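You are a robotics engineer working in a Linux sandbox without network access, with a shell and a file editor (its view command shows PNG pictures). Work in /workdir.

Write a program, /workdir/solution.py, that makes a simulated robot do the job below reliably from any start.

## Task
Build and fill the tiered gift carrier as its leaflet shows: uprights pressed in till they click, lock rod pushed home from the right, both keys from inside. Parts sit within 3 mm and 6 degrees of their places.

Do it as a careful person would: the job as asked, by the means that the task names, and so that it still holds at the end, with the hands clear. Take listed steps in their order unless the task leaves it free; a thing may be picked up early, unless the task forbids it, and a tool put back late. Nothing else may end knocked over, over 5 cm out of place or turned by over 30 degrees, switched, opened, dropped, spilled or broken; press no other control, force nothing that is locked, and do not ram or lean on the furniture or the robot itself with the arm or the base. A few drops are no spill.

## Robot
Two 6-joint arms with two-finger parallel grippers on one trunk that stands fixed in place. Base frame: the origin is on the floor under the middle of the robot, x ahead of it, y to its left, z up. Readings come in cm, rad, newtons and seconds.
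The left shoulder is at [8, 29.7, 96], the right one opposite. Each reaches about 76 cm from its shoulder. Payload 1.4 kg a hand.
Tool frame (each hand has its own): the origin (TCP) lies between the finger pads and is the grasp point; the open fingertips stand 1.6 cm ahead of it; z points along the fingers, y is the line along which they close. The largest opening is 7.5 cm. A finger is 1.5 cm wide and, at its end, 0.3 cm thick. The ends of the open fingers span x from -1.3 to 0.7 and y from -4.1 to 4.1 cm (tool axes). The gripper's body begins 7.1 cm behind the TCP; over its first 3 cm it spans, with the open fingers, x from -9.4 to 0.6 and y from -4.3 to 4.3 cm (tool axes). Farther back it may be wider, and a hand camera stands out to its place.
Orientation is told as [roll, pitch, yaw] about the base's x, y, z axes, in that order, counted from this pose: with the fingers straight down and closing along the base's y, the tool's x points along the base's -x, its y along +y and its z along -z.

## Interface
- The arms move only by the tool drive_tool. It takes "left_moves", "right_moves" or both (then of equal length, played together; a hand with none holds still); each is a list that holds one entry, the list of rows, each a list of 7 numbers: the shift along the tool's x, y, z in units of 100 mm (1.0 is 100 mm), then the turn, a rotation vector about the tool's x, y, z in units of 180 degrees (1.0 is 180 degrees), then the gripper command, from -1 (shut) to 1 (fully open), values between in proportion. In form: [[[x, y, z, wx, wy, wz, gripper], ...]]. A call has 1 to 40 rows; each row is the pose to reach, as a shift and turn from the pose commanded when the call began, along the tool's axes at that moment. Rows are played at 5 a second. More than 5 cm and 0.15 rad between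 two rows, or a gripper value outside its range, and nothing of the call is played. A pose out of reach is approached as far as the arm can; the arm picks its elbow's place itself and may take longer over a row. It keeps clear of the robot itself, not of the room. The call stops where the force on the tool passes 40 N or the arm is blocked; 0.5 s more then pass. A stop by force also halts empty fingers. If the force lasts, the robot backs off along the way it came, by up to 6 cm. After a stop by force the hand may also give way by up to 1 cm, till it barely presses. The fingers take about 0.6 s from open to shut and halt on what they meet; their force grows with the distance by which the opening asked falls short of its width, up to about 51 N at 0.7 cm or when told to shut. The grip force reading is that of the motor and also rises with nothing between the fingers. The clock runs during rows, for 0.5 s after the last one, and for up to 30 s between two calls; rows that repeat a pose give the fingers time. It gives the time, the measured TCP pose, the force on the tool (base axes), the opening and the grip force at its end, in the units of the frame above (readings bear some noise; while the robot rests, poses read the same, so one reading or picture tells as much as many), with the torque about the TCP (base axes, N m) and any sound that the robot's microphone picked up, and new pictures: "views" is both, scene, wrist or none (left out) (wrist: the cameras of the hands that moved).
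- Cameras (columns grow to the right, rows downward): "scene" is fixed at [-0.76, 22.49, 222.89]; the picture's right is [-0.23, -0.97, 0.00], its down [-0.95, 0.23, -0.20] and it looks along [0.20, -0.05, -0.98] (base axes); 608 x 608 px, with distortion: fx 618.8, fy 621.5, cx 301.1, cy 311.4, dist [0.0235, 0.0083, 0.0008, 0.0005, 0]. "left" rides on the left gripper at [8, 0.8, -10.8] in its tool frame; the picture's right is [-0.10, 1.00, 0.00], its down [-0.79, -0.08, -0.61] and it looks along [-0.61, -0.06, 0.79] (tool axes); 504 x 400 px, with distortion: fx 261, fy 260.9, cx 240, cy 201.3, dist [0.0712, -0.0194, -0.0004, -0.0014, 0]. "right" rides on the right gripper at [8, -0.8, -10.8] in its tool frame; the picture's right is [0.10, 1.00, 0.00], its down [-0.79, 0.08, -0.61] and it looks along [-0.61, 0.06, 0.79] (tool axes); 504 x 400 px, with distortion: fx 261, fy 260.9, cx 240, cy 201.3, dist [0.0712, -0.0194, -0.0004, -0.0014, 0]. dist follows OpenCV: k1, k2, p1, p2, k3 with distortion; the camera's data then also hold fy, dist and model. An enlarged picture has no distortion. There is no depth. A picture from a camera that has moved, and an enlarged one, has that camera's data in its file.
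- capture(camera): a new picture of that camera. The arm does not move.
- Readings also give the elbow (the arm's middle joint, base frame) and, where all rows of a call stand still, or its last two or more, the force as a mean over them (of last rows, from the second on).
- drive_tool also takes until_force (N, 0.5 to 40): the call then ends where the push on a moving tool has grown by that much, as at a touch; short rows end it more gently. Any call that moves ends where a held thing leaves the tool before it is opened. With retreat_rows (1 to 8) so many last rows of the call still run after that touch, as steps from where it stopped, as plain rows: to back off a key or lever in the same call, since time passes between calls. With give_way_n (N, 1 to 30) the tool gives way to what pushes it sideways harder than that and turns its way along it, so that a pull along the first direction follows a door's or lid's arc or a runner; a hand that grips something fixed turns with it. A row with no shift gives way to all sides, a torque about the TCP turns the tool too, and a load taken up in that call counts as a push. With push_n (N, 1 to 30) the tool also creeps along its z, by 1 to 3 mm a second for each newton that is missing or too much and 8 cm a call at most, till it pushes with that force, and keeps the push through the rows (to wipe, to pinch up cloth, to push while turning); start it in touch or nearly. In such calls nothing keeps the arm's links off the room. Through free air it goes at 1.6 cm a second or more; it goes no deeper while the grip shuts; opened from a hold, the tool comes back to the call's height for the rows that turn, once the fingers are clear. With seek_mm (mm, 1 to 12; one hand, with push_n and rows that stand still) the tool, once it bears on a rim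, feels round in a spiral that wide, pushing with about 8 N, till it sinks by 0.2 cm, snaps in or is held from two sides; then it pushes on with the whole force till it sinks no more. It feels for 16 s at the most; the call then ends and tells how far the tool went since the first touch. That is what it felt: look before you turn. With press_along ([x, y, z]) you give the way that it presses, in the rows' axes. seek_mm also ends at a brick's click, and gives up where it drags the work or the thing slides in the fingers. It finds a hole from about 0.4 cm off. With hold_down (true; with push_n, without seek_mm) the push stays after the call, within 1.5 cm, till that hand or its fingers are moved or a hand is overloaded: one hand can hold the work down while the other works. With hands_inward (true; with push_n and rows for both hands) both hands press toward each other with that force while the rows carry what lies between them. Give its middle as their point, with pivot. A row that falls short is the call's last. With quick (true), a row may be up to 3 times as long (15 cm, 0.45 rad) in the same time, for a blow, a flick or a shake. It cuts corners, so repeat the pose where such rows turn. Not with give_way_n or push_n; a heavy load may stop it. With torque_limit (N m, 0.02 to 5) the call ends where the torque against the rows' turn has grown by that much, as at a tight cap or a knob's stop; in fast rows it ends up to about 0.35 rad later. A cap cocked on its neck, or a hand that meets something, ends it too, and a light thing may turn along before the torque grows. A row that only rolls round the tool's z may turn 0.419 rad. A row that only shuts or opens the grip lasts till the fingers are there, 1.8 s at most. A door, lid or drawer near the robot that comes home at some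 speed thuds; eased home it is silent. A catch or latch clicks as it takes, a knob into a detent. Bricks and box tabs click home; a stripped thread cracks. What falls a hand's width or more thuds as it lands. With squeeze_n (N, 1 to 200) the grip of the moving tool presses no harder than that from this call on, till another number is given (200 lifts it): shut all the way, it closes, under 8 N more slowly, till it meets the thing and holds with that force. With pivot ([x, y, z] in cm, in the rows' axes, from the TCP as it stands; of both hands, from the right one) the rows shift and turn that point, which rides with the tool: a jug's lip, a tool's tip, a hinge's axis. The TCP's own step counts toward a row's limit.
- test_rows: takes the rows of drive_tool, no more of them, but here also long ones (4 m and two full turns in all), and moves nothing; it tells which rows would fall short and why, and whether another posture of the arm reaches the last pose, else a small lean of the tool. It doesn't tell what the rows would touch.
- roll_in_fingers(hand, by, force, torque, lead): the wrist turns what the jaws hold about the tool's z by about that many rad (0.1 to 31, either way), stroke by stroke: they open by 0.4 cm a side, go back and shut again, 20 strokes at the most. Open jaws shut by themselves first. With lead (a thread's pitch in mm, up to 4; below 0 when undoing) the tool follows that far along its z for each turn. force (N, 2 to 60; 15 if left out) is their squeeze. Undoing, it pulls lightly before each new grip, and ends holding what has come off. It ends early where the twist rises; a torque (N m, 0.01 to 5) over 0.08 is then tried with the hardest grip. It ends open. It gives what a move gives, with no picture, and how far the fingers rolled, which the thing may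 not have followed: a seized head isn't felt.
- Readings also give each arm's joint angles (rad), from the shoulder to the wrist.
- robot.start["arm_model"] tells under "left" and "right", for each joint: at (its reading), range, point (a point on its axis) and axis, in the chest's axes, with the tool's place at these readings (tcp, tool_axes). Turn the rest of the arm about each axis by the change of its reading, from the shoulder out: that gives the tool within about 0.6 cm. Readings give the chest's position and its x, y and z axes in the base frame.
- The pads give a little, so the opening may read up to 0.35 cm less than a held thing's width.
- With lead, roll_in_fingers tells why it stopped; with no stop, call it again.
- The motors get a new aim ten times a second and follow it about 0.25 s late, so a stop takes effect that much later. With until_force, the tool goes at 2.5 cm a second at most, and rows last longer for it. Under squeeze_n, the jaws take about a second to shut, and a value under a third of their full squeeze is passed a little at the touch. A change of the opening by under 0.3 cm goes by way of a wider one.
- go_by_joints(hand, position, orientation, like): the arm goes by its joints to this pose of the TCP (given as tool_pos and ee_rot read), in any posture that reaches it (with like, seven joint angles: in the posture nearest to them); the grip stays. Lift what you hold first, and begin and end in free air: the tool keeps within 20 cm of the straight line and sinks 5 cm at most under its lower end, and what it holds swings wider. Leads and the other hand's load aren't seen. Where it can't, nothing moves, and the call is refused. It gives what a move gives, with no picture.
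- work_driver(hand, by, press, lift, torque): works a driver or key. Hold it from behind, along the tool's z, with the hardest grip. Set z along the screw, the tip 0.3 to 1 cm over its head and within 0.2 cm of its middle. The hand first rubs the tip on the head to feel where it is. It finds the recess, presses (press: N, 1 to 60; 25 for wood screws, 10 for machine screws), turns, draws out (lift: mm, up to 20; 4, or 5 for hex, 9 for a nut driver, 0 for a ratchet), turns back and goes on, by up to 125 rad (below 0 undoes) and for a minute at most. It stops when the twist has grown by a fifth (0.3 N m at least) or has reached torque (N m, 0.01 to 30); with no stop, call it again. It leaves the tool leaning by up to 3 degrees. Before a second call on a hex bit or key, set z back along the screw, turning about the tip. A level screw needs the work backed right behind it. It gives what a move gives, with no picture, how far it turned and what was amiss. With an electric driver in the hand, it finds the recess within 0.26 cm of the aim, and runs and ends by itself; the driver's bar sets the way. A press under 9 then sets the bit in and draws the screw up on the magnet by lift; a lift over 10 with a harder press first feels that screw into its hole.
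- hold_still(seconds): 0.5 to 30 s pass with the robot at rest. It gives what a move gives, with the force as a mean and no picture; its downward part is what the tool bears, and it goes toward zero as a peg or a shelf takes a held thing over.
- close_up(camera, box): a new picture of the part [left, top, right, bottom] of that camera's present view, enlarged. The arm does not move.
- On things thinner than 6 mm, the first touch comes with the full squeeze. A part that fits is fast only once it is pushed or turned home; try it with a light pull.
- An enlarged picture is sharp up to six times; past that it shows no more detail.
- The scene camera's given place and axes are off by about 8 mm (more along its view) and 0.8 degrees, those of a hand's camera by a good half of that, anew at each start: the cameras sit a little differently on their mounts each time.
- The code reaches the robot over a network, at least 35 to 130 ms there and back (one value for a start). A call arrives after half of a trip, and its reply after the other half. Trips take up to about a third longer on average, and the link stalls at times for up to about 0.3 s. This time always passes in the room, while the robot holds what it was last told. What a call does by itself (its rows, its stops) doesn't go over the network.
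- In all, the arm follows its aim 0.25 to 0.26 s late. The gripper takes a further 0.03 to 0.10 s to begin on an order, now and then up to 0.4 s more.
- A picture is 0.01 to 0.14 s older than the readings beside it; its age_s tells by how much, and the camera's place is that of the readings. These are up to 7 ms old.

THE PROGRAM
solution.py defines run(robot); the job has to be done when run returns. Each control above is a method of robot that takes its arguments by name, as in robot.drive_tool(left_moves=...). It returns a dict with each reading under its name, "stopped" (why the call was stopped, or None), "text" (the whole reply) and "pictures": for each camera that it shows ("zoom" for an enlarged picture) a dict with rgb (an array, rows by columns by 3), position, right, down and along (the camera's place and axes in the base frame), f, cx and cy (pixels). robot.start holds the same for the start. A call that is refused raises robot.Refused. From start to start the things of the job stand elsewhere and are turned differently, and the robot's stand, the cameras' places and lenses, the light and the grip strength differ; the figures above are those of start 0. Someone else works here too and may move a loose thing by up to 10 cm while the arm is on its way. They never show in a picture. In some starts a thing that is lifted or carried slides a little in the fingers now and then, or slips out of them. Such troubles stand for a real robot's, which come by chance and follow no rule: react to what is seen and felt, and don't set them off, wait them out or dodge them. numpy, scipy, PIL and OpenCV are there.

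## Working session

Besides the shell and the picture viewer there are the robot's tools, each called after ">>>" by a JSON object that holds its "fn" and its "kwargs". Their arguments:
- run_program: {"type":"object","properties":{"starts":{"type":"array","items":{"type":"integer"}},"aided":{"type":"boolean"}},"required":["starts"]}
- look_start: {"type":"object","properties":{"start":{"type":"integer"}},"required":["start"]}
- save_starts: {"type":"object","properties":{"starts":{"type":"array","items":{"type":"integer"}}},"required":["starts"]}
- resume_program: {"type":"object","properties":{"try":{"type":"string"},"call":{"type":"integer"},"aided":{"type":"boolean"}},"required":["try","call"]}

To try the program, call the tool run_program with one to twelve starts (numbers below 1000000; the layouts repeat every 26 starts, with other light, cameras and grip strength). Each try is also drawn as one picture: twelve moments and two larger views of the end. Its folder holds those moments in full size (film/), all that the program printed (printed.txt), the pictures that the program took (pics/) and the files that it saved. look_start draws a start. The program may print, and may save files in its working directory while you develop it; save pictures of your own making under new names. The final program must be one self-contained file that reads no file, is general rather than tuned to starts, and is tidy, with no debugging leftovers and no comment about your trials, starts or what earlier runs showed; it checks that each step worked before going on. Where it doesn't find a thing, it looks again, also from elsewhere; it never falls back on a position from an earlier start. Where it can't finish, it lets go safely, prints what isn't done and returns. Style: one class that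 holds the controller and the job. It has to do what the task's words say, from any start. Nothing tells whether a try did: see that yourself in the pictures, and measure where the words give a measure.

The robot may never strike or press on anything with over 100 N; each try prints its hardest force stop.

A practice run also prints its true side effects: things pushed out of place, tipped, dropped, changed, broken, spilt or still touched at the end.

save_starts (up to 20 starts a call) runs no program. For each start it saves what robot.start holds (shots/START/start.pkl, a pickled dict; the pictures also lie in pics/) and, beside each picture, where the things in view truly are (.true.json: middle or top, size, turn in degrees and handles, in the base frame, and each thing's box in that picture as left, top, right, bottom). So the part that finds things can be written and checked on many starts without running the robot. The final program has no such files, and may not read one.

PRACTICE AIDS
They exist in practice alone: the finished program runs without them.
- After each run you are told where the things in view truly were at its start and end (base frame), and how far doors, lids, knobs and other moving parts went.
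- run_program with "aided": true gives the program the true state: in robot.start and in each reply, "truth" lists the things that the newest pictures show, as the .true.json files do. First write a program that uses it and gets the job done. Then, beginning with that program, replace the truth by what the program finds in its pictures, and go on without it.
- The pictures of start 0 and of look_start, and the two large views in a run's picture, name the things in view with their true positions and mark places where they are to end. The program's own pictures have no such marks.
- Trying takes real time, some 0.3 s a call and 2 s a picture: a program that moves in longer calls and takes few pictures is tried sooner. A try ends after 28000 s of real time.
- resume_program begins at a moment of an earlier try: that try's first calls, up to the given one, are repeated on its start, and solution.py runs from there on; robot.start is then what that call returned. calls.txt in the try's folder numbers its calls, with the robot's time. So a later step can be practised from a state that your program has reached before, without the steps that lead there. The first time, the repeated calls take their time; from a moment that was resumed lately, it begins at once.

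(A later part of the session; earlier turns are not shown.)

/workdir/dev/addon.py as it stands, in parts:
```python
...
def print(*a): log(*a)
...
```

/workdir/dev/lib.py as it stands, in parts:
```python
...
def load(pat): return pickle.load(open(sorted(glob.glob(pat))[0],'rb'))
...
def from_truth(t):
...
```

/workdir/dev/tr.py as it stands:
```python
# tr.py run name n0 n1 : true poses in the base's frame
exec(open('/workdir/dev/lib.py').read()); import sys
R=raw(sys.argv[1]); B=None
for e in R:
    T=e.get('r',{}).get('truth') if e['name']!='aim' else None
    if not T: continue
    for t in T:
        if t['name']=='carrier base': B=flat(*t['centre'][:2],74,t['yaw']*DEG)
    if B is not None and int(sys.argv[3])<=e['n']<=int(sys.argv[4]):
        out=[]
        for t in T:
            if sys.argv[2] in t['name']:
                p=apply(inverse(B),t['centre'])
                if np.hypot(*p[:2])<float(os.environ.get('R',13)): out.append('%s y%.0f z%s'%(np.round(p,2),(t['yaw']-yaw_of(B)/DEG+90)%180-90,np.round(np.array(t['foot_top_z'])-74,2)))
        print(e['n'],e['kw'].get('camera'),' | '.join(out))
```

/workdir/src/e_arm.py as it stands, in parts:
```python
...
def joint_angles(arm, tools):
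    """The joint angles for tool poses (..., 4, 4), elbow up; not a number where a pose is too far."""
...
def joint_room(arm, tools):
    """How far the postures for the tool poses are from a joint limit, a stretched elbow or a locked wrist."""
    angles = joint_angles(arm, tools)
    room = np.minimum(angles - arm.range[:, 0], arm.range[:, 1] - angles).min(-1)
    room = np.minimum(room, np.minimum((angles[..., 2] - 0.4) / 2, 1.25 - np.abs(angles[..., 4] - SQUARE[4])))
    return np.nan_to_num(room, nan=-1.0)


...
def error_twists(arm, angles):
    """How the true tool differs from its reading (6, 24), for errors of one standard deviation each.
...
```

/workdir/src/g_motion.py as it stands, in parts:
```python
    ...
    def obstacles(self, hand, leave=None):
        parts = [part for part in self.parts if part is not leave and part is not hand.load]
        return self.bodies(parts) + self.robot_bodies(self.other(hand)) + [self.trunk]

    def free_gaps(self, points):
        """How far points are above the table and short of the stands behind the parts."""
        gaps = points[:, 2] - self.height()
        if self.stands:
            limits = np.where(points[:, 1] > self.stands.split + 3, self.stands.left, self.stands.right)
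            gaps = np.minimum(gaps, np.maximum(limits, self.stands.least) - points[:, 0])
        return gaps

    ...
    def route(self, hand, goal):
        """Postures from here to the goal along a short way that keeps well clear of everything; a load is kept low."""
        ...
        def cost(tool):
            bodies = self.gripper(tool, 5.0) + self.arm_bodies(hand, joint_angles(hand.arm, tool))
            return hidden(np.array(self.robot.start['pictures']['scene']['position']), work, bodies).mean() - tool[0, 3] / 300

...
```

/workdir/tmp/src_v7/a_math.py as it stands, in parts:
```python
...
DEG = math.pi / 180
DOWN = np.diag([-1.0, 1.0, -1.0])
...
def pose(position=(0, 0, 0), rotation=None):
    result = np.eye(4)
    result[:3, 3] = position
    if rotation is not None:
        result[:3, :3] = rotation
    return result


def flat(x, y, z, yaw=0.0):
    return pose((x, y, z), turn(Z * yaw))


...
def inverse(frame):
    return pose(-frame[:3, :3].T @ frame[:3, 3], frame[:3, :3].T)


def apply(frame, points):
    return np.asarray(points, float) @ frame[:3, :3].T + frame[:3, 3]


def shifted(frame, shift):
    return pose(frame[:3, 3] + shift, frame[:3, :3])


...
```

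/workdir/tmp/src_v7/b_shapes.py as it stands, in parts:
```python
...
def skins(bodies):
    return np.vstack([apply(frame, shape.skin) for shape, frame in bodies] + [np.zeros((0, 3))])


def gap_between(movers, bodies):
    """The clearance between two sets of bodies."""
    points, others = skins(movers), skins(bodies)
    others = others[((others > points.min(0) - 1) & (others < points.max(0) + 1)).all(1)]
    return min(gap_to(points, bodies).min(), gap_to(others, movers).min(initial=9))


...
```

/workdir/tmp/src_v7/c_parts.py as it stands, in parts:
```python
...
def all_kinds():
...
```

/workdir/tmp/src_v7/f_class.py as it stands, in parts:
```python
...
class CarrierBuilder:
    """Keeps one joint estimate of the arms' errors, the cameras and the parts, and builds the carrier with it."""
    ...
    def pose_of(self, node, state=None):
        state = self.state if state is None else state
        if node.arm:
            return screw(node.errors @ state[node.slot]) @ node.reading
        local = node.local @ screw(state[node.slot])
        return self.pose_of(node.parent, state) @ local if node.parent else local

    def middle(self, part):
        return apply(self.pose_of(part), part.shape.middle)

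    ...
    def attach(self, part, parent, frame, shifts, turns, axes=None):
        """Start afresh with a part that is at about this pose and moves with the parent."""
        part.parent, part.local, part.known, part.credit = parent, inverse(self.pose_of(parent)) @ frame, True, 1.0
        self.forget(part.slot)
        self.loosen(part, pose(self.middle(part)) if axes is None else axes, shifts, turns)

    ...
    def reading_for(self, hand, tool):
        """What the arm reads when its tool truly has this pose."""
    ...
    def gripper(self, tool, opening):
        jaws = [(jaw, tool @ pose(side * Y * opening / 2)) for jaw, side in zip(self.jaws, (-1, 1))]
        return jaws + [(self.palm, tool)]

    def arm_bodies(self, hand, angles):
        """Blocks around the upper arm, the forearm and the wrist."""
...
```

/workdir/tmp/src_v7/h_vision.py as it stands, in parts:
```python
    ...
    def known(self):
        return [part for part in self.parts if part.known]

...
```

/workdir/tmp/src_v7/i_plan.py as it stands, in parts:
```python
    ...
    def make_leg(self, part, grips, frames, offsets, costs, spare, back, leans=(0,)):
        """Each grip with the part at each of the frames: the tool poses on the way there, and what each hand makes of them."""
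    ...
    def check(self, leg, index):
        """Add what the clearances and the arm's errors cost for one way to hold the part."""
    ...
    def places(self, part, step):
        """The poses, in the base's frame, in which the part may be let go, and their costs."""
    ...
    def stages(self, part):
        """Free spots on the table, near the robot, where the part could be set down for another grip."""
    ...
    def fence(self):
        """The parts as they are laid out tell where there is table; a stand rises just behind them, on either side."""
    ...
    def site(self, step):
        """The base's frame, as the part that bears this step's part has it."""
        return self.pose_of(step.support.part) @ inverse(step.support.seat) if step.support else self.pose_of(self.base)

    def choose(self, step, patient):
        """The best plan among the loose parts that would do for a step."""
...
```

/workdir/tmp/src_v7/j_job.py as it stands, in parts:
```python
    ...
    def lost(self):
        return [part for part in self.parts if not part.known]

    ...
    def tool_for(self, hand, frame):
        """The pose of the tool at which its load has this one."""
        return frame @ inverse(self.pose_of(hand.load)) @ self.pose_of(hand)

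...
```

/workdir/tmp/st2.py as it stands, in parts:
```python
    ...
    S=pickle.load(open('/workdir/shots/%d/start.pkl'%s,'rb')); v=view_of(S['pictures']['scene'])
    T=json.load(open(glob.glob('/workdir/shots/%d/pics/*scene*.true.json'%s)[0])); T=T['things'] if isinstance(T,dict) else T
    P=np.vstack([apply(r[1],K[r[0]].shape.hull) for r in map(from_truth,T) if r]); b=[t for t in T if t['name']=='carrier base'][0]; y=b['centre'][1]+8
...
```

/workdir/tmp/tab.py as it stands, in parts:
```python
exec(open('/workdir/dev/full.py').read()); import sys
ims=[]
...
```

```bash
cd /workdir && cat > dev/synth.py <<'E'
# synthetic layouts for the planner
exec(open('/workdir/dev/full.py').read())
LAY={}
for k in range(13):
    T=json.load(open(sorted(glob.glob('/workdir/shots/%d/pics/*scene*.true.json'%k))[0])); T=T if isinstance(T,list) else T['things']
    LAY[k]=[(from_truth(t)[0],*t['centre'][:2],t['yaw']) for t in T if from_truth(t)]
N='base round slotted tin tin tin tin finger finger finger lid rod bar key key upright upright'.split()
for k,v in {13:'48.3 4.1 -95 48.2 25.5 -91 48 -18.1 -95 46.1 37.6 0 56 50.2 0 53.8 42.2 0 38.9 43.5 0 54.1 -48.4 -87 48.8 -37.6 103 37.9 -40.2 -111 63.1 28.2 -89 66 -16.1 -84 62.8 7.8 96 33.4 -29.1 -82 46.7 -31.7 -108 35.5 13.2 -87',
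 14:'41.2 5 -92 37.3 29.7 -94 40.4 -15.8 -91 28.1 43.8 0 41.5 47 0 53.4 50.6 0 53.7 42.4 0 34.5 -45.6 109 50.4 -19.2 -177 50 -45.8 -44 52.1 27.4 -89 54.7 -23.9 -88 55.2 3.2 -84 25.7 -25.8 -110 46.2 -33.3 -24 25.5 16.1 -88 26.8 -8.5 -97',
 15:'39.7 3.1 -81 38 25.5 -90 36.9 -18.4 -91 51.5 42.3 0 32.4 48.1 0 41.9 38.6 0 54 50.6 0 35.4 -42.7 -122 48.4 -40.5 -131 46.4 -23.5 -175 53.3 26 -95 57.6 -14.5 -90 52.5 5.2 -93 27.1 -33.5 121 26.2 -26.8 121 25.5 12.3 -91',
 16:'38.9 5.9 -89 38.7 34.4 -92 38 -14.5 -90 48.4 53.9 0 26.1 41.7 0 58.9 50.6 0 40.1 50 0 47.9 -37.8 -89 44.3 -26 92 29.5 -31.2 73 54.9 30.4 -89 53.5 -19.7 -94 51.3 8.1 -86 23.7 -14.9 -82 25.5 -21.8 109 26.6 21.3 -90 27.6 -0.2 -92'}.items():
    LAY[k]=[(n,*r) for n,r in zip(N,np.array(v.split(),float).reshape(-1,3))]
START=pickle.load(open('/workdir/shots/0/start.pkl','rb'))
def put(c,h,T):
    h.reading=h.aim=c.reading_for(h,T); h.angles=joint_angles(h.arm,h.reading); h.errors=error_twists(h.arm,h.angles)
def parked(c,h): put(c,h,flat(6,55*h.side,100,90*DEG*h.side)@pose(rotation=DOWN))
def make(L,seed):
    c=CarrierBuilder(Record(start=START)); r=np.random.default_rng(seed)
    for h in c.hands: c.state[h.slot]=np.r_[r.normal(size=18),np.zeros(6)]*(seed>=0); parked(c,h)
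    for n,x,y,a in L:
        p=[p for p in c.lost() if p.name==n][0]; c.attach(p,c.table,flat(x,y,74,a*DEG)@p.kind.rest,0.02,0.1)
    c.fence(); return c
def layout(seed):
    r=np.random.default_rng(seed); K=all_kinds(); src=LAY[r.integers(len(LAY))]; b=[e for e in src if e[0]=='base'][0]
    bx,by=r.uniform(38.3,48.5),r.uniform(-11,14); out=[]; B=[]
    def add(n,f,gap=0.8):
        for k in range(400):
            x,y,a=f(k); F=flat(x,y,74,a*DEG)@K[n].rest
            if not B or gap_between([(K[n].shape,F)],B)>gap*(k<300) and apply(F,K[n].shape.hull)[:,0].min()>bx-18: break
        out.append((n,x,y,a)); B.append((K[n].shape,F))
    add('base',lambda k:(bx,by,r.uniform(-102,-78)))
    add('upright',lambda k:(bx+r.uniform(-15.7,-11.3),by+r.uniform(9,17),r.uniform(-102,-78)))
    add('upright',lambda k:(bx+r.uniform(-15.7,-11.3),by-r.uniform(6,14),r.uniform(-102,-78)))
    for n,x,y,a in sorted([e for e in src if e[0] not in('base','upright')],key=lambda e:-K[e[0]].shape.radius):
        small=n in('finger','key','tin')
        add(n,lambda k:(x-b[1]+bx+r.normal()*(1+small+k/60),y-b[2]+by+r.normal()*(1+small+k/60),r.uniform(-180,180) if small else a+r.normal()*4))
    return out
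def plan_all(c,upto=16,routes=False):
    out=[]
    for st in c.steps[:upto]:
        for number in range(3):
            try: p=c.choose(st,number==0)
            except Setback as e: out.append('NONE:'+st.kind); part=[q for q in c.known() if q.name==st.kind and not any(o.part is q for o in c.steps)][0]; break
            part=p.part; out.append('%s%.0f%s'%(p.hand.name[0],p.cost,'S'*p.staged))
            if routes:
                h=p.hand
                try:
                    h.opening=h.asked=min(7.5,p.grip.width+1); tag='reach'; c.route(h,joint_angles(h.arm,p.pick@pose(-5*Z)))
                    T=shifted(p.pick,2.5*Z); put(c,h,T); keep=part.parent,c.pose_of(part); c.attach(part,h,T@inverse(p.grip.tool),0.1,1); h.load=part; h.opening=h.asked=p.grip.width; tag='carry'
                    c.route(h,joint_angles(h.arm,c.tool_for(h,shifted(p.goal,2.5*Z) if p.staged else c.site(st)@p.path[0])))
                except Setback as e: out[-1]+='!'+tag
                h.load=None; parked(c,h)
            if not p.staged: break
            c.attach(part,c.table,p.goal,0.02,0.1)
        st.part,st.seat,st.done=part,st.place,True; c.attach(part,c.base,c.pose_of(c.base)@st.place,0.03,0.2)
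    return ' '.join(out)
if __name__=='__main__' and sys.argv[1:2]==['run']:
    for seed in range(int(sys.argv[2]),int(sys.argv[3])):
        L=layout(seed); t=time.time(); print(seed,np.round(L[0][1:]).astype(int),plan_all(make(L,seed),int(sys.argv[4]),len(sys.argv)>5),'%.0fs'%(time.time()-t),flush=True)
E
sed -i '2i import sys' dev/synth.py; cat > tmp/s16.py <<'E'
exec(open('/workdir/dev/synth.py').read())
for k in (14,16):
  for seed in range(3): print(k,plan_all(make(LAY[k],seed),2))
c=make(LAY[16],0); plan_all(c,1); part=[p for p in c.parts if p.name=='upright' and p.parent is c.table][0]; print(c.middle(part))
kind=part.kind; pick=c.make_leg(part,kind.grips,[c.pose_of(part)],[Z*2.5],0.0,0.5,5.0)
for h in (0,1):
    for g,grip in enumerate(kind.grips):
        if np.isfinite(pick.cost[h,g,0]):
            c.check(pick,(h,g,0)); T=pick.tools[g,0,0]; print(h,T[:3,3].round(),T[:3,2].round(1),pick.cost[h,g,0].round(1),end=' | ')
E
python3 tmp/s16.py | cut -c1-1500
```

```text
14 l1 r4S r1
14 l1 r4S r1
14 l1 r4S r1
16 l1 NONE:upright
16 l1 NONE:upright
16 l1 NONE:upright
[27.6 -0.2 74.6]
0 [28.  3. 76.] [ 0.   0.5 -0.9] inf | 0 [28.  3. 76.] [ 0.   0.4 -0.9] inf | 0 [28.  3. 76.] [ 0.   0.4 -0.9] inf | 0 [28.  4. 76.] [-0.  -0.4 -0.9] 0.2 | 0 [28.  4. 76.] [-0.  -0.4 -0.9] 0.2 | 0 [28.  4. 76.] [-0.  -0.5 -0.9] 0.2 | 0 [28.  4. 76.] [-0.  -0.5 -0.9] 0.1 | 0 [28.  4. 76.] [-0.  -0.5 -0.8] 0.1 | 0 [28.  5. 76.] [-0.  -0.6 -0.8] 0.1 | 0 [28.  5. 76.] [-0.  -0.6 -0.8] 0.1 | 0 [28.  5. 76.] [-0.  -0.7 -0.7] 0.1 | 0 [28.  5. 76.] [-0.  -0.7 -0.7] 0.1 | 0 [28.  5. 76.] [-0.  -0.7 -0.7] 0.4 | 0 [28.  1. 76.] [ 0.   0.4 -0.9] inf | 0 [28.  1. 76.] [ 0.   0.4 -0.9] inf | 0 [28.  2. 76.] [-0.  -0.4 -0.9] 0.2 | 0 [28.  2. 76.] [-0.  -0.4 -0.9] 0.2 | 0 [28.  2. 76.] [-0.  -0.5 -0.9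] 0.2 | 0 [28.  2. 76.] [-0.  -0.5 -0.9] 0.2 | 0 [28.  2. 76.] [-0.  -0.5 -0.8] 0.2 | 0 [28.  2. 76.] [-0.  -0.6 -0.8] 0.2 | 0 [28.  2. 76.] [-0.  -0.6 -0.8] 0.1 | 0 [28.  2. 76.] [-0.  -0.7 -0.7] 0.1 | 0 [28.  2. 76.] [-0.  -0.7 -0.7] 0.1 | 0 [28.  2. 76.] [-0.  -0.7 -0.7] 0.1 | 0 [28. -2. 76.] [ 0.   0.4 -0.9] inf | 0 [28. -1. 76.] [-0.  -0.4 -0.9] 0.2 | 0 [28. -1. 76.] [-0.  -0.4 -0.9] 0.2 | 0 [28. -1. 76.] [-0.  -0.5 -0.9] 0.2 | 0 [28. -1. 76.] [-0.  -0.5 -0.9] 0.2 | 0 [28. -1. 76.] [-0.  -0.5 -0.8] 0.2 | 0 [28. -0. 76.] [-0.  -0.6 -0.8] 0.2 | 0 [28. -0. 76.] [-0.  -0.7 -0.7] 0.1 | 0 [27. -3. 76.] [-0.  -0.4 -0.9] 0.3 | 0 [27. -3. 76.] [-0.  -0.4 -0.9] 0.3 | 0 [27. -3. 76.] [-0.  -0.5 -0.9] 0.2 | 0 [27. -3. 76.] [-0.  -0.5 -0.9] 0.2 | 0 [28. -3. 76.] [-0.  -0.5 -0.8] 0.2 | 0 [28. -3. 76.] [-
```

```bash
cd /workdir && cat > tmp/s16.py <<'E'
exec(open('/workdir/dev/synth.py').read())
c=make(LAY[16],0); plan_all(c,1); part=[p for p in c.parts if p.name=='upright' and p.parent is c.table][0]; st=c.steps[1]
kind=part.kind; pick=c.make_leg(part,kind.grips,[c.pose_of(part)],[Z*2.5],0.0,0.5,5.0); base=c.site(st)
place=c.make_leg(part,kind.grips,[base@f for f,_ in c.places(part,st)],[Z*3,Z*1.5],0.0,0.3,0.0)
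def sym(leg,h,g,k):
    if not np.isfinite(leg.cost[h,g,k]): return '-'
    c.check(leg,(h,g,k)); return 'x' if not np.isfinite(leg.cost[h,g,k]) else '%d'%min(9,leg.cost[h,g,k])
n=len(kind.grips); key=[(round(g.tool[2,3]+1.2*g.tool[2,2]),int(np.sign(g.tool[2,0])),round(math.degrees(math.asin(g.tool[2,2])))) for g in kind.grips]
for h in (0,1):
    for a in sorted(set(k[1] for k in key)):
      for z in (4,7,9,12):
        G=sorted([g for g in range(n) if abs(key[g][0]-z)<=1 and key[g][1]==a],key=lambda g:key[g][2])
        print('LR'[h],a,z,[key[g][2] for g in (G[0],G[-1])],''.join(sym(pick,h,g,0) for g in G),''.join(sym(place,h,g,0) for g in G),''.join(sym(place,h,g,1) for g in G))
print(len(c.stages(part)),c.area)
E
python3 tmp/s16.py | cut -c1-200
```

```text
L -1 4 [-48, 48] -------xxx0000000000 xxxxxxxxxx---------- --------------------
L -1 7 [-48, 48] --------xx0000000000 xxxxxxxxxx---------- --------------------
L -1 9 [-48, 48] ---------x0000000 xxxxxxxxxx------- -----------------
L -1 12 [-48, 36] ----------000000 xxxxxxxxxx------ ----------------
L 1 4 [-36, 48] ---------------- ---------------- ----------------
L 1 7 [-36, 48] ---------------- ---------------- ----------------
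L 1 9 [-48, 48] -------------------- -------------------- --------------------
L 1 12 [-48, 48] -------------------- -------------------- --------------------
R -1 4 [-48, 48] -------------------- -------------------- xxxx1000xx----------
R -1 7 [-48, 48] -------------------- -------------------- xx30000000----------
R -1 9 [-48, 48] ----------------- ----------------- 0000000000-------
R -1 12 [-48, 36] ---------------- ---------------- 0000000000------
R 1 4 [-36, 48] 000000---------- ---------------- ----------------
R 1 7 [-36, 48] 000000---------- ---------------- ----------------
R 1 9 [-48, 48] x0000000000x-------- -------------------- --------------------
R 1 12 [-48, 48] xx000000000xx------- -------------------- --------------------
38 (array([ 24.03 , -39.343]), array([61.039, 55.869]))
```

```bash
cd /workdir && export OMP_NUM_THREADS=1; timeout 560 python3 dev/synth.py run 0 30 16 > tmp/o1.txt 2>&1 & timeout 560 python3 dev/synth.py run 30 60 16 > tmp/o2.txt 2>&1; wait; cat tmp/o1.txt tmp/o2.txt | cut -c1-130
```

```text
0 [  41  -10 -102] l1 r1 l0 l1 l1 l1 l1 r0 r2 r3 r0 l0 r4 r5 r4 r1 22s
1 [ 48  -7 -79] r0 r1 r1 l3 l1 l1 l1 r1 r2 r3 r0 l1 r7S r0 NONE:bar r2 r3 16s
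2 [  41    9 -100] l2 r4S r0 l1 l1 l1 l1 l1 r0 r3 r4 r1 l0 r2 l4 r5S l2 r1 36s
3 [ 41   9 -88] l1 r5S r1 l0 l1 l1 l1 l1 r0 r3 r3 r1 l0 r6S r1 l1 r5S l1 r1 33s
4 [  44   13 -100] r4S r0 l4S r1 l1 l1 l1 l1 l1 r0 r5 r3 r3 l0 r5 l1 l2 r1 22s
5 [ 47   2 -95] l1 r2 l0 l1 l1 l1 l1 r0 r3 r3 r1 l0 r5 NONE:bar r4 l2 15s
6 [ 42  -2 -93] r2 r1 l0 l1 l1 l1 l1 r0 r2 r3 r0 l0 r1 l1 r1 r2 27s
7 [ 47   8 -97] l1 r4S r1 l1 l1 l1 l3 l1 r0 r3 r3 r2 l0 r4 l1 l4 r2 13s
8 [ 48  -3 -83] l1 r1 l0 l2 l1 l1 l1 r0 r2 r3 r1 l0 r4 l11 r2 r2 10s
9 [ 41   4 -83] l3 r1 l0 l1 l1 l1 l1 r0 r2 r3 r0 l0 r1 l1 r4 r1 26s
10 [ 40  10 -98] l1 r4S r1 l1 l1 l1 l1 l1 r0 r3 r3 r5 l0 r8S r0 l1 l4 r4 24s
11 [  43    4 -101] l1 r1 l1 l1 l1 l1 l1 r0 r3 r3 r1 l0 r8S r0 r1 r2 r1 21s
12 [ 48  -6 -98] r1 r1 r3 l2 l1 l1 l1 r0 r2 r3 r1 l0 r8S r1 NONE:bar r4 r1 15s
13 [ 47   9 -96] l1 r4S r1 l1 l1 l1 l1 l2 r0 r3 r3 r2 l0 r8S r0 r4 l4 r2 18s
14 [ 42   7 -81] l2 r1 l1 l1 l1 l1 l1 r0 r3 r3 r1 l0 r8S r1 r1 l2 r4 29s
15 [  47   -2 -101] r1 r1 l1 l1 l1 l1 l1 r0 r2 r3 r1 l0 r8S r1 l2 r1 r4 16s
16 [ 43  -9 -94] r1 r0 l0 l1 l1 l1 l1 r0 r2 r3 r0 l0 r6 r3 r1 r1 15s
17 [ 40   3 -93] l1 r4S r1 l0 l1 l1 l1 l1 r0 r3 r3 r0 l0 r2 l1 r1 r1 23s
18 [  46   -4 -100] r1 r1 l1 l1 l1 l1 l1 r0 r2 r3 r1 l0 r8S r1 r1 r1 r1 14s
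19 [  48   -4 -101] r1 r1 l2 l1 l1 l1 l1 r0 r2 r3 r1 l0 r7S r1 l11 r2 r1 15s
20 [ 43  -8 -89] l1 r4S r1 l0 l1 l1 l1 l1 r0 r2 r3 r0 l0 r4 r0 r4 r3 19s
21 [  44    7 -100] l1 r1 l1 l1 l1 l1 l1 r0 r3 r3 r1 l0 r5S r0 r6 r2 r1 20s
22 [ 40  -9 -86] r1 r1 l0 l1 l1 l1 l1 r0 r2 r3 r0 l0 r6S r0 l1 r1 r1 20s
23 [ 45  -8 -99] r1 r1 r0 l1 l1 l1 l2 r0 r2 r3 r1 l0 r4 r1 r4 r1 12s
24 [ 42   3 -90] r1 r1 l0 l1 l1 l2 l1 r0 r2 r3 r1 l0 r1 l1 r2 r1 14s
25 [ 38  -6 -93] r1 r1 l0 l1 l1 l1 l2 r0 r2 r3 r0 l0 r8S r1 l1 r1 r2 24s
26 [ 41  -9 -85] r1 r1 l0 l2 l1 l1 l1 r0 r2 r3 r1 l0 r1 l1 r1 r2 17s
30 [ 43  -9 -88] r1 r1 l0 l2 l1 l1 l1 r0 r2 r3 r0 l1 r6 l1 r1 r2 14s
31 [ 39   6 -91] l1 r4S r1 l0 l1 l1 l1 l1 r0 r3 r3 r1 l0 r1 l0 r2 l3 24s
32 [ 44  -2 -94] r1 r1 l0 l1 l1 l1 l1 r0 r2 r3 r1 l0 r4 l2 r1 r1 22s
33 [ 44  12 -96] l4 r4S r1 l1 l1 l1 l1 l1 r0 r3 r3 r2 l0 r2 l2 l2 r5S l1 20s
34 [ 47  -5 -86] l1 r0 l1 l2 l1 l1 l2 r0 r2 r3 r1 l0 r4 l6 r2 r2 16s
35 [ 43  12 -79] l1 r1 l0 l1 l1 l1 l1 l1 r3 r3 r1 l0 r6S r1 r3 l2 l5 23s
36 [ 42  11 -92] l1 r4S r1 l0 l1 l1 l2 l1 r0 r3 r3 r1 l0 r1 l1 r2 r5S l1 17s
37 [ 45  -9 -85] r1 r1 r1 l2 l1 l1 l1 r1 r2 r3 r0 l1 r6S r0 r1 r2 r1 15s
Traceback (most recent call last):
  File "/workdir/dev/synth.py", line 43, in plan_all
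    try: p=c.choose(st,number==0)
           ~~~~~~~~^^^^^^^^^^^^^^
  File "class", line 719, in choose
Setback: it is not found

During handling of the above exception, another exception occurred:

Traceback (most recent call last):
  File "/workdir/dev/synth.py", line 60, in <module>
    L=layout(seed); t=time.time(); print(seed,np.round(L[0][1:]).astype(int),plan_all(make(L,seed),int(sys.argv[4]),len(sys.argv)>
                                                                             ~~~~~~~~^^^^^^^^^^^^^^^^^^^^^^^^^^^^^^^^^^^^^^^^^^^^^
  File "/workdir/dev/synth.py", line 44, in plan_all
    except Setback as e: out.append('NONE:'+st.kind); part=[q for q in c.known() if q.name==st.kind and not any(o.part is q for o 
                                                           ~~~~~~~~~~~~~~~~~~~~~~~~~~~~~~~~~~~~~~~~~~~~~~~~~~~~~~~~~~~~~~~~~~~~~~~
IndexError: list index out of range
```

```bash
cd /workdir && python3 - <<'E'
exec(open('/workdir/dev/synth.py').read())
import collections
for k,v in LAY.items():
    d=collections.Counter(N[:-2])-collections.Counter(e[0] for e in v)
    if d: print(k,d)
print([ (k,[np.round(np.subtract(e[1:3],[b for b in v if b[0]=='base'][0][1:3])).tolist() for e in v if e[0]=='bar'],round([b for b in v if b[0]=='base'][0][1])) for k,v in LAY.items()])
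for seed in (1,5,12):
    L=layout(seed); print(seed,[np.round(e[1:]) for e in L if e[0] in('base','bar')])
    for upto in (0,2,3,8,12,13):
        c=make(L,seed)
        for st in c.steps[:upto]:
            part=[q for q in c.known() if q.name==st.kind and not any(o.part is q for o in c.steps)][0]; st.part,st.seat,st.done=part,st.place,True; c.attach(part,c.base,c.pose_of(c.base)@st.place,0.03,0.2)
        part=[p for p in c.parts if p.name=='bar'][0]; kind=part.kind
        pick=c.make_leg(part,kind.grips,[c.pose_of(part)@t for t in kind.twins],[Z*2.5],0.0,0.5,5.0,kind.leans)
        I=np.argwhere(np.isfinite(pick.cost))
        for i in I: c.check(pick,tuple(i))
        print('  ',upto,len(I),np.isfinite(pick.cost).sum(),np.round(pick.cost.min(),1),vars(c.stands))
E
```

```text
4 Counter({'tin': 1})
[(0, [[13.0, 1.0]], 39), (1, [[14.0, 3.0]], 45), (2, [[14.0, 2.0]], 39), (3, [[12.0, 1.0]], 46), (4, [[14.0, -1.0]], 39), (5, [[15.0, 1.0]], 40), (6, [[16.0, 4.0]], 48), (7, [[13.0, 2.0]], 46), (8, [[16.0, -1.0]], 45), (9, [[14.0, 2.0]], 43), (10, [[16.0, -1.0]], 40), (11, [[17.0, 4.0]], 39), (12, [[16.0, -0.0]], 43), (13, [[14.0, 4.0]], 48), (14, [[14.0, -2.0]], 41), (15, [[13.0, 2.0]], 40), (16, [[12.0, 2.0]], 39)]
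1 [array([ 48.,  -7., -79.]), array([ 64.,  -8., -90.])]
   0 72 0 inf {'split': np.float64(0.6039903179908439), 'left': np.float64(73.98681302623501), 'right': np.float64(70.48148170177886), 'least': 0.0}
   2 72 0 inf {'split': np.float64(0.6039903179908439), 'left': np.float64(73.98681302623501), 'right': np.float64(70.48148170177886), 'least': 0.0}
   3 72 0 inf {'split': np.float64(0.6039903179908439), 'left': np.float64(73.98681302623501), 'right': np.float64(70.48148170177886), 'least': 0.0}
   8 72 0 inf {'split': np.float64(0.6039903179908439), 'left': np.float64(73.98681302623501), 'right': np.float64(70.48148170177886), 'least': 0.0}
   12 72 0 inf {'split': np.float64(0.6039903179908439), 'left': np.float64(73.98681302623501), 'right': np.float64(70.48148170177886), 'least': 0.0}
   13 72 0 inf {'split': np.float64(0.6039903179908439), 'left': np.float64(73.98681302623501), 'right': np.float64(70.48148170177886), 'least': 0.0}
5 [array([ 47.,   2., -95.]), array([ 65.,   6., -92.])]
   0 58 0 inf {'split': np.float64(9.88313902605355), 'left': np.float64(71.40008275139576), 'right': np.float64(71.15633143754414), 'least': 0.0}
   2 58 0 inf {'split': np.float64(9.88313902605355), 'left': np.float64(71.40008275139576), 'right': np.float64(71.15633143754414), 'least': 0.0}
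   3 58 0 inf {'split': np.float64(9.88313902605355), 'left': np.float64(71.40008275139576), 'right': np.float64(71.15633143754414), 'least': 0.0}
   8 58 0 inf {'split': np.float64(9.88313902605355), 'left': np.float64(71.40008275139576), 'right': np.float64(71.15633143754414), 'least': 0.0}
   12 58 0 inf {'split': np.float64(9.88313902605355), 'left': np.float64(71.40008275139576), 'right': np.float64(71.15633143754414), 'least': 0.0}
   13 58 0 inf {'split': np.float64(9.88313902605355), 'left': np.float64(71.40008275139576), 'right': np.float64(71.15633143754414), 'least': 0.0}
12 [array([ 48.,  -6., -98.]), array([ 65.,  -7., -91.])]
   0 58 0 inf {'split': np.float64(1.7330096134940325), 'left': np.float64(71.97300382919353), 'right': np.float64(70.92448629466323), 'least': 0.0}
   2 58 0 inf {'split': np.float64(1.7330096134940325), 'left': np.float64(71.97300382919353), 'right': np.float64(70.92448629466323), 'least': 0.0}
   3 58 0 inf {'split': np.float64(1.7330096134940325), 'left': np.float64(71.97300382919353), 'right': np.float64(70.92448629466323), 'least': 0.0}
   8 58 0 inf {'split': np.float64(1.7330096134940325), 'left': np.float64(71.97300382919353), 'right': np.float64(70.92448629466323), 'least': 0.0}
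   12 58 0 inf {'split': np.float64(1.7330096134940325), 'left': np.float64(71.97300382919353), 'right': np.float64(70.92448629466323), 'least': 0.0}
   13 58 0 inf {'split': np.float64(1.7330096134940325), 'left': np.float64(71.97300382919353), 'right': np.float64(70.92448629466323), 'least': 0.0}
```

```bash
cd /workdir && sed -i "s/^START=/LAY[4].append(('tin',28.7,47.6,0))\nSTART=/" dev/synth.py && cat tmp/why.py | head -30; cat > tmp/bar.py <<'E'
exec(open('/workdir/dev/synth.py').read())
def why(c,leg,index):
    hand,grip=c.hands[index[0]],leg.grips[index[1]]; tools=leg.tools[index[1:]]; own=[(leg.part.shape,leg.frames[index[2]])]; R=[]
    for k,tool in enumerate(tools):
        mv=c.gripper(tool,grip.width+2*leg.spare); body=skins(mv); arm=c.arm_bodies(hand,joint_angles(hand.arm,tool))[1:]; body=body[np.linalg.norm(body-tool[:3,3],axis=1)>4.5]
        R.append([gap_between(mv,leg.obstacles),gap_between(mv,own)+0.3 if k==0 else 9,c.free_gaps(body).min()-0.3,gap_between(arm,leg.obstacles[:-1])-0.9,2.3+c.free_gaps(skins(arm[1:])).min(),joint_room(hand.arm,tool),joint_room(hand.arm,c.reading_for(hand,tool))])
    return np.min(R,0)
if __name__=='__main__' and sys.argv[1:]:
  for seed in (1,5,12):
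    c=make(layout(seed),seed); part=[p for p in c.parts if p.name=='bar'][0]; kind=part.kind
    pick=c.make_leg(part,kind.grips,[c.pose_of(part)@t for t in kind.twins],[Z*2.5],0.0,0.5,5.0,kind.leans)
    I=np.argwhere(np.isfinite(pick.cost)); print(seed)
    for i in I[::7]: print(i,kind.grips[i[1]].width,pick.tools[i[1],i[2],0][:3,3].round(),pick.tools[i[1],i[2],0][:3,2].round(2),why(c,pick,tuple(i)).round(2))
E
python3 tmp/bar.py 1
```

```text
exec(open('/workdir/dev/full.py').read()); import sys
def study(run,k):
    c=ck('/workdir/runs/%s/ck_*survey.pkl'%run); f=CarrierBuilder(c.robot); c.trunk=f.trunk; c.fence()
    for h,g in zip(c.hands,f.hands): h.arm=g.arm
    for st in c.steps[:k]:
        part=min([q for q in c.known() if q.name==st.kind and st.colours in (None,q.colours) and not any(o.part is q for o in c.steps)],key=lambda q:-c.middle(q)[1])
        st.part,st.seat,st.done=part,st.place,True; c.attach(part,c.base,c.pose_of(c.base)@st.place,0.03,0.2)
    st=c.steps[k]; out=[]
    def go(tag):
        try: p=c.choose(st,True); out.append('%s %s%.1f%s'%(tag,p.hand.name[0],p.cost,'S'*p.staged))
        except Setback: out.append(tag+' NONE')
    go('all'); rf=c.reading_for; c.reading_for=lambda h,t:t; go('noread'); c.reading_for=rf
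    s=c.stands; c.stands=Record(split=s.split,left=s.left+2,right=s.right+2); go('fence+2'); c.stands=None; go('nofence')
    print(run,st.name,'base',c.middle(c.base)[:2],'fence %.1f %.1f'%(s.left,s.right),' | '.join(out),flush=True)
for a in sys.argv[1:]: study(a.split(':')[0],int(a.split(':')[1]))
1
[  0 187   5] 1.33 [63.  2. 76.] [ 0.59 -0.14 -0.8 ] [ 1.15 -0.29  2.46  1.6   7.04  0.15  0.14]
[  0 189   1] 1.33 [63.  2. 76.] [ 0.74  0.   -0.67] [ 0.03 -0.29  1.92  1.6  11.06  0.3   0.3 ]
[  0 190   1] 1.33 [63.  2. 76.] [ 0.81  0.   -0.59] [-1.07 -0.28  0.29  1.6  12.37  0.39  0.38]
[  1 188  11] 1.33 [63.  2. 76.] [ 0.67  0.13 -0.73] [ 1.11 -0.25  3.2   1.6   9.25  0.15  0.16]
[  1 190   3] 1.33 [63.  2. 76.] [ 0.81 -0.05 -0.59] [-1.13 -0.28  0.19  1.6  12.38  0.23  0.23]
[  1 204  10] 1.33 [ 63. -18.  76.] [ 0.41  0.16 -0.9 ] [ 2.5  -0.29  0.38  1.6   2.56  0.15  0.16]
[  1 205  10] 1.33 [ 63. -18.  76.] [ 0.5   0.15 -0.85] [ 2.5  -0.29  1.38  1.6   4.64  0.31  0.32]
[  1 206  10] 1.33 [ 63. -18.  76.] [ 0.59  0.14 -0.8 ] [ 2.5  -0.29  2.44  1.6   6.73  0.42  0.43]
[  1 207  10] 1.33 [ 63. -18.  76.] [ 0.67  0.13 -0.73] [ 1.84 -0.29  3.2   1.6   8.84  0.51  0.52]
[  1 208  10] 1.33 [ 63. -18.  76.] [ 0.74  0.12 -0.66] [ 0.48 -0.29  1.69  1.6  10.94  0.58  0.59]
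[  1 209  10] 1.33 [ 63. -18.  76.] [ 0.81  0.1  -0.58] [-1.04 -0.29  0.09  1.6  12.39  0.64  0.65]
5
[  0 186   1] 1.33 [65. 16. 76.] [ 0.5  -0.02 -0.87] [ 0.8  -0.28  0.23  1.6   3.55  0.1   0.08]
[  0 187   7] 1.33 [65. 16. 76.] [ 0.58 -0.23 -0.78] [ 0.34 -0.1   1.2   1.6   5.6   0.34  0.33]
[  0 188   7] 1.33 [65. 16. 76.] [ 0.66 -0.21 -0.72] [-0.23 -0.1   2.3   1.6   7.73  0.44  0.43]
[  0 189   7] 1.33 [65. 16. 76.] [ 0.74 -0.2  -0.65] [-0.86 -0.1   1.56  1.6   9.86  0.52  0.51]
[  0 190   7] 1.33 [65. 16. 76.] [ 0.8  -0.18 -0.57] [-0.97 -0.1  -0.01  1.6  11.95  0.58  0.57]
[  0 209   2] 1.33 [64. -4. 76.] [ 0.81 -0.08 -0.59] [-1.17 -0.26  0.19  1.6  12.41  0.21  0.19]
[  1 207  10] 1.33 [64. -4. 76.] [ 0.67  0.11 -0.73] [ 0.98 -0.29  2.89  1.6   8.53  0.27  0.27]
[  1 208  10] 1.33 [64. -4. 76.] [ 0.75  0.09 -0.66] [ 0.11 -0.29  1.69  1.6  10.59  0.36  0.37]
[  1 209  10] 1.33 [64. -4. 76.] [ 0.81  0.07 -0.58] [-1.06 -0.29  0.09  1.6  12.36  0.43  0.44]
12
[  0 187   7] 1.33 [64.  4. 76.] [ 0.58 -0.22 -0.78] [ 1.42 -0.1   1.33  1.6   6.24  0.14  0.12]
[  0 189   5] 1.33 [64.  3. 76.] [ 0.74 -0.13 -0.66] [ 0.33 -0.29  1.69  1.6  10.01  0.35  0.33]
[  0 190   5] 1.33 [64.  3. 76.] [ 0.81 -0.12 -0.58] [-1.13 -0.29  0.09  1.6  12.05  0.42  0.41]
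[  1 190   1] 1.33 [64.  3. 76.] [ 0.81 -0.02 -0.59] [-1.18 -0.28  0.29  1.6  12.36  0.12  0.12]
[  1 205  10] 1.33 [ 64. -17.  76.] [ 0.5   0.14 -0.85] [ 1.37 -0.29  0.69  1.6   4.06  0.24  0.24]
[  1 206  10] 1.33 [ 64. -17.  76.] [ 0.59  0.13 -0.8 ] [ 0.62 -0.29  1.75  1.6   6.17  0.37  0.37]
[  1 207  10] 1.33 [ 64. -17.  76.] [ 0.67  0.11 -0.73] [ 0.68 -0.29  2.85  1.6   8.29  0.46  0.46]
[  1 208  10] 1.33 [ 64. -17.  76.] [ 0.75  0.1  -0.66] [ 0.33 -0.29  1.69  1.6  10.38  0.54  0.54]
[  1 209  10] 1.33 [ 64. -17.  76.] [ 0.81  0.08 -0.58] [-0.89 -0.29  0.09  1.6  12.38  0.6   0.6 ]
```

```bash
cd /workdir && grep -n "tin" runs/029_start63/log.txt | sed -n '/^4[5-9][0-9]/p' | grep " see \(left\|right\)" | cut -c1-60 | head; cat tmp/v.py; python3 dev/tr.py 029_start63 tin 236 300 2>/dev/null | head -3
```

```text
457: 245  408.9  454         see left f266 0.2s tin:0.79/90(
462: 247  413.0  457         see left f266 0.8s base:0.95/28
463: 247  413.0  458         see left f266 0.1s tin:0.75/55(
473: 251  427.2  471         see left f266 0.3s tin:0.96/117
474: 252  427.2  472         see left f458 0.3s tin:0.95/122
476: 254  429.1  473         see left f409 0.2s tin:0.95/123
487: 261  436.1  478       see left f367 0.3s tin:0.95/123(0
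491: 264  444.8  486       see left f364 1.3s upright:0.85/1
496: 267  446.2  489           see left f266 0.1s upright:0.
# v.py out.jpg height run:n[r] ... : montage of overlays (r = raw picture)
exec(open('/workdir/dev/replay.py').read()); import sys
h=int(sys.argv[1]); ims=[]; tapes={}
for a in sys.argv[2:]:
    run,n=a.split(':')
    if n.endswith('r'):
        t=tapes.setdefault(run,None) or Tape(run); tapes[run]=t; im=(255*(t.pic(int(n[:-1]))['rgb'][...,::-1]/255.)**0.7).astype(np.uint8)
    else: im=cv2.imread('/workdir/runs/%s/v%04d.jpg'%(run,int(n)))
    ims.append(cv2.resize(im,(int(im.shape[1]*h/im.shape[0]),h),interpolation=cv2.INTER_CUBIC))
rows=[np.hstack(ims[k:k+3]) for k in range(0,len(ims),3)]; W=max(r.shape[1] for r in rows)
cv2.imwrite('/workdir/tmp/a.jpg',np.vstack([np.pad(r,((0,0),(0,W-r.shape[1]),(0,0))) for r in rows]))
236 None [-3.59  2.52  4.1 ] y-45 z[2.8 5.4]
237 scene [-3.59  2.52  4.1 ] y-45 z[2.8 5.4]
238 scene [-3.59  2.52  4.1 ] y-45 z[2.8 5.4]
```

```bash
cd /workdir && ls && wc -l src/* && cat mk.sh && cat dev/conf.py
```

```text
dev
l2
lg
mk.sh
pics
runs
shots
sm
solution.py
src
start0
tmp
    92 src/a_math.py
   119 src/b_shapes.py
   213 src/c_parts.py
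   213 src/d_fit.py
    95 src/e_arm.py
   104 src/e_find.py
   195 src/f_class.py
   182 src/g_motion.py
   183 src/h_vision.py
   160 src/i_plan.py
   498 src/j_job.py
  2054 total
#!/bin/bash
# mk.sh -> development build; mk.sh final -> the plain program
cd /workdir; cat src/[a-z]_*.py > solution.py
[ "$1" = final ] || printf "\n\nexec(compile(open('/workdir/dev/addon.py').read(), 'addon', 'exec'))\n" >> solution.py
python3 -m pyflakes solution.py 2>/dev/null; python3 -c "compile(open('solution.py').read(),'s','exec')"; wc -l solution.py
WRAP='survey overview scan take choose withdraw let_go set_down put_away advance snap_in line_up insert do park travel recover push_home confirm back_out search_table attempt finish watch examine reach_for drop_off nudge inspect'.split()
STOP=16
def main(c):
    try:
        if c.done<0: c.survey(); c.done=0; c.save('survey')
        while c.done<min(STOP,len(c.steps)):
            c.do(c.steps[c.done]); c.done+=1; c.save('s%d'%c.done)
    except Setback as e: _print('Stopped',e)
    c.finish()
    _print('done',c.done)
```

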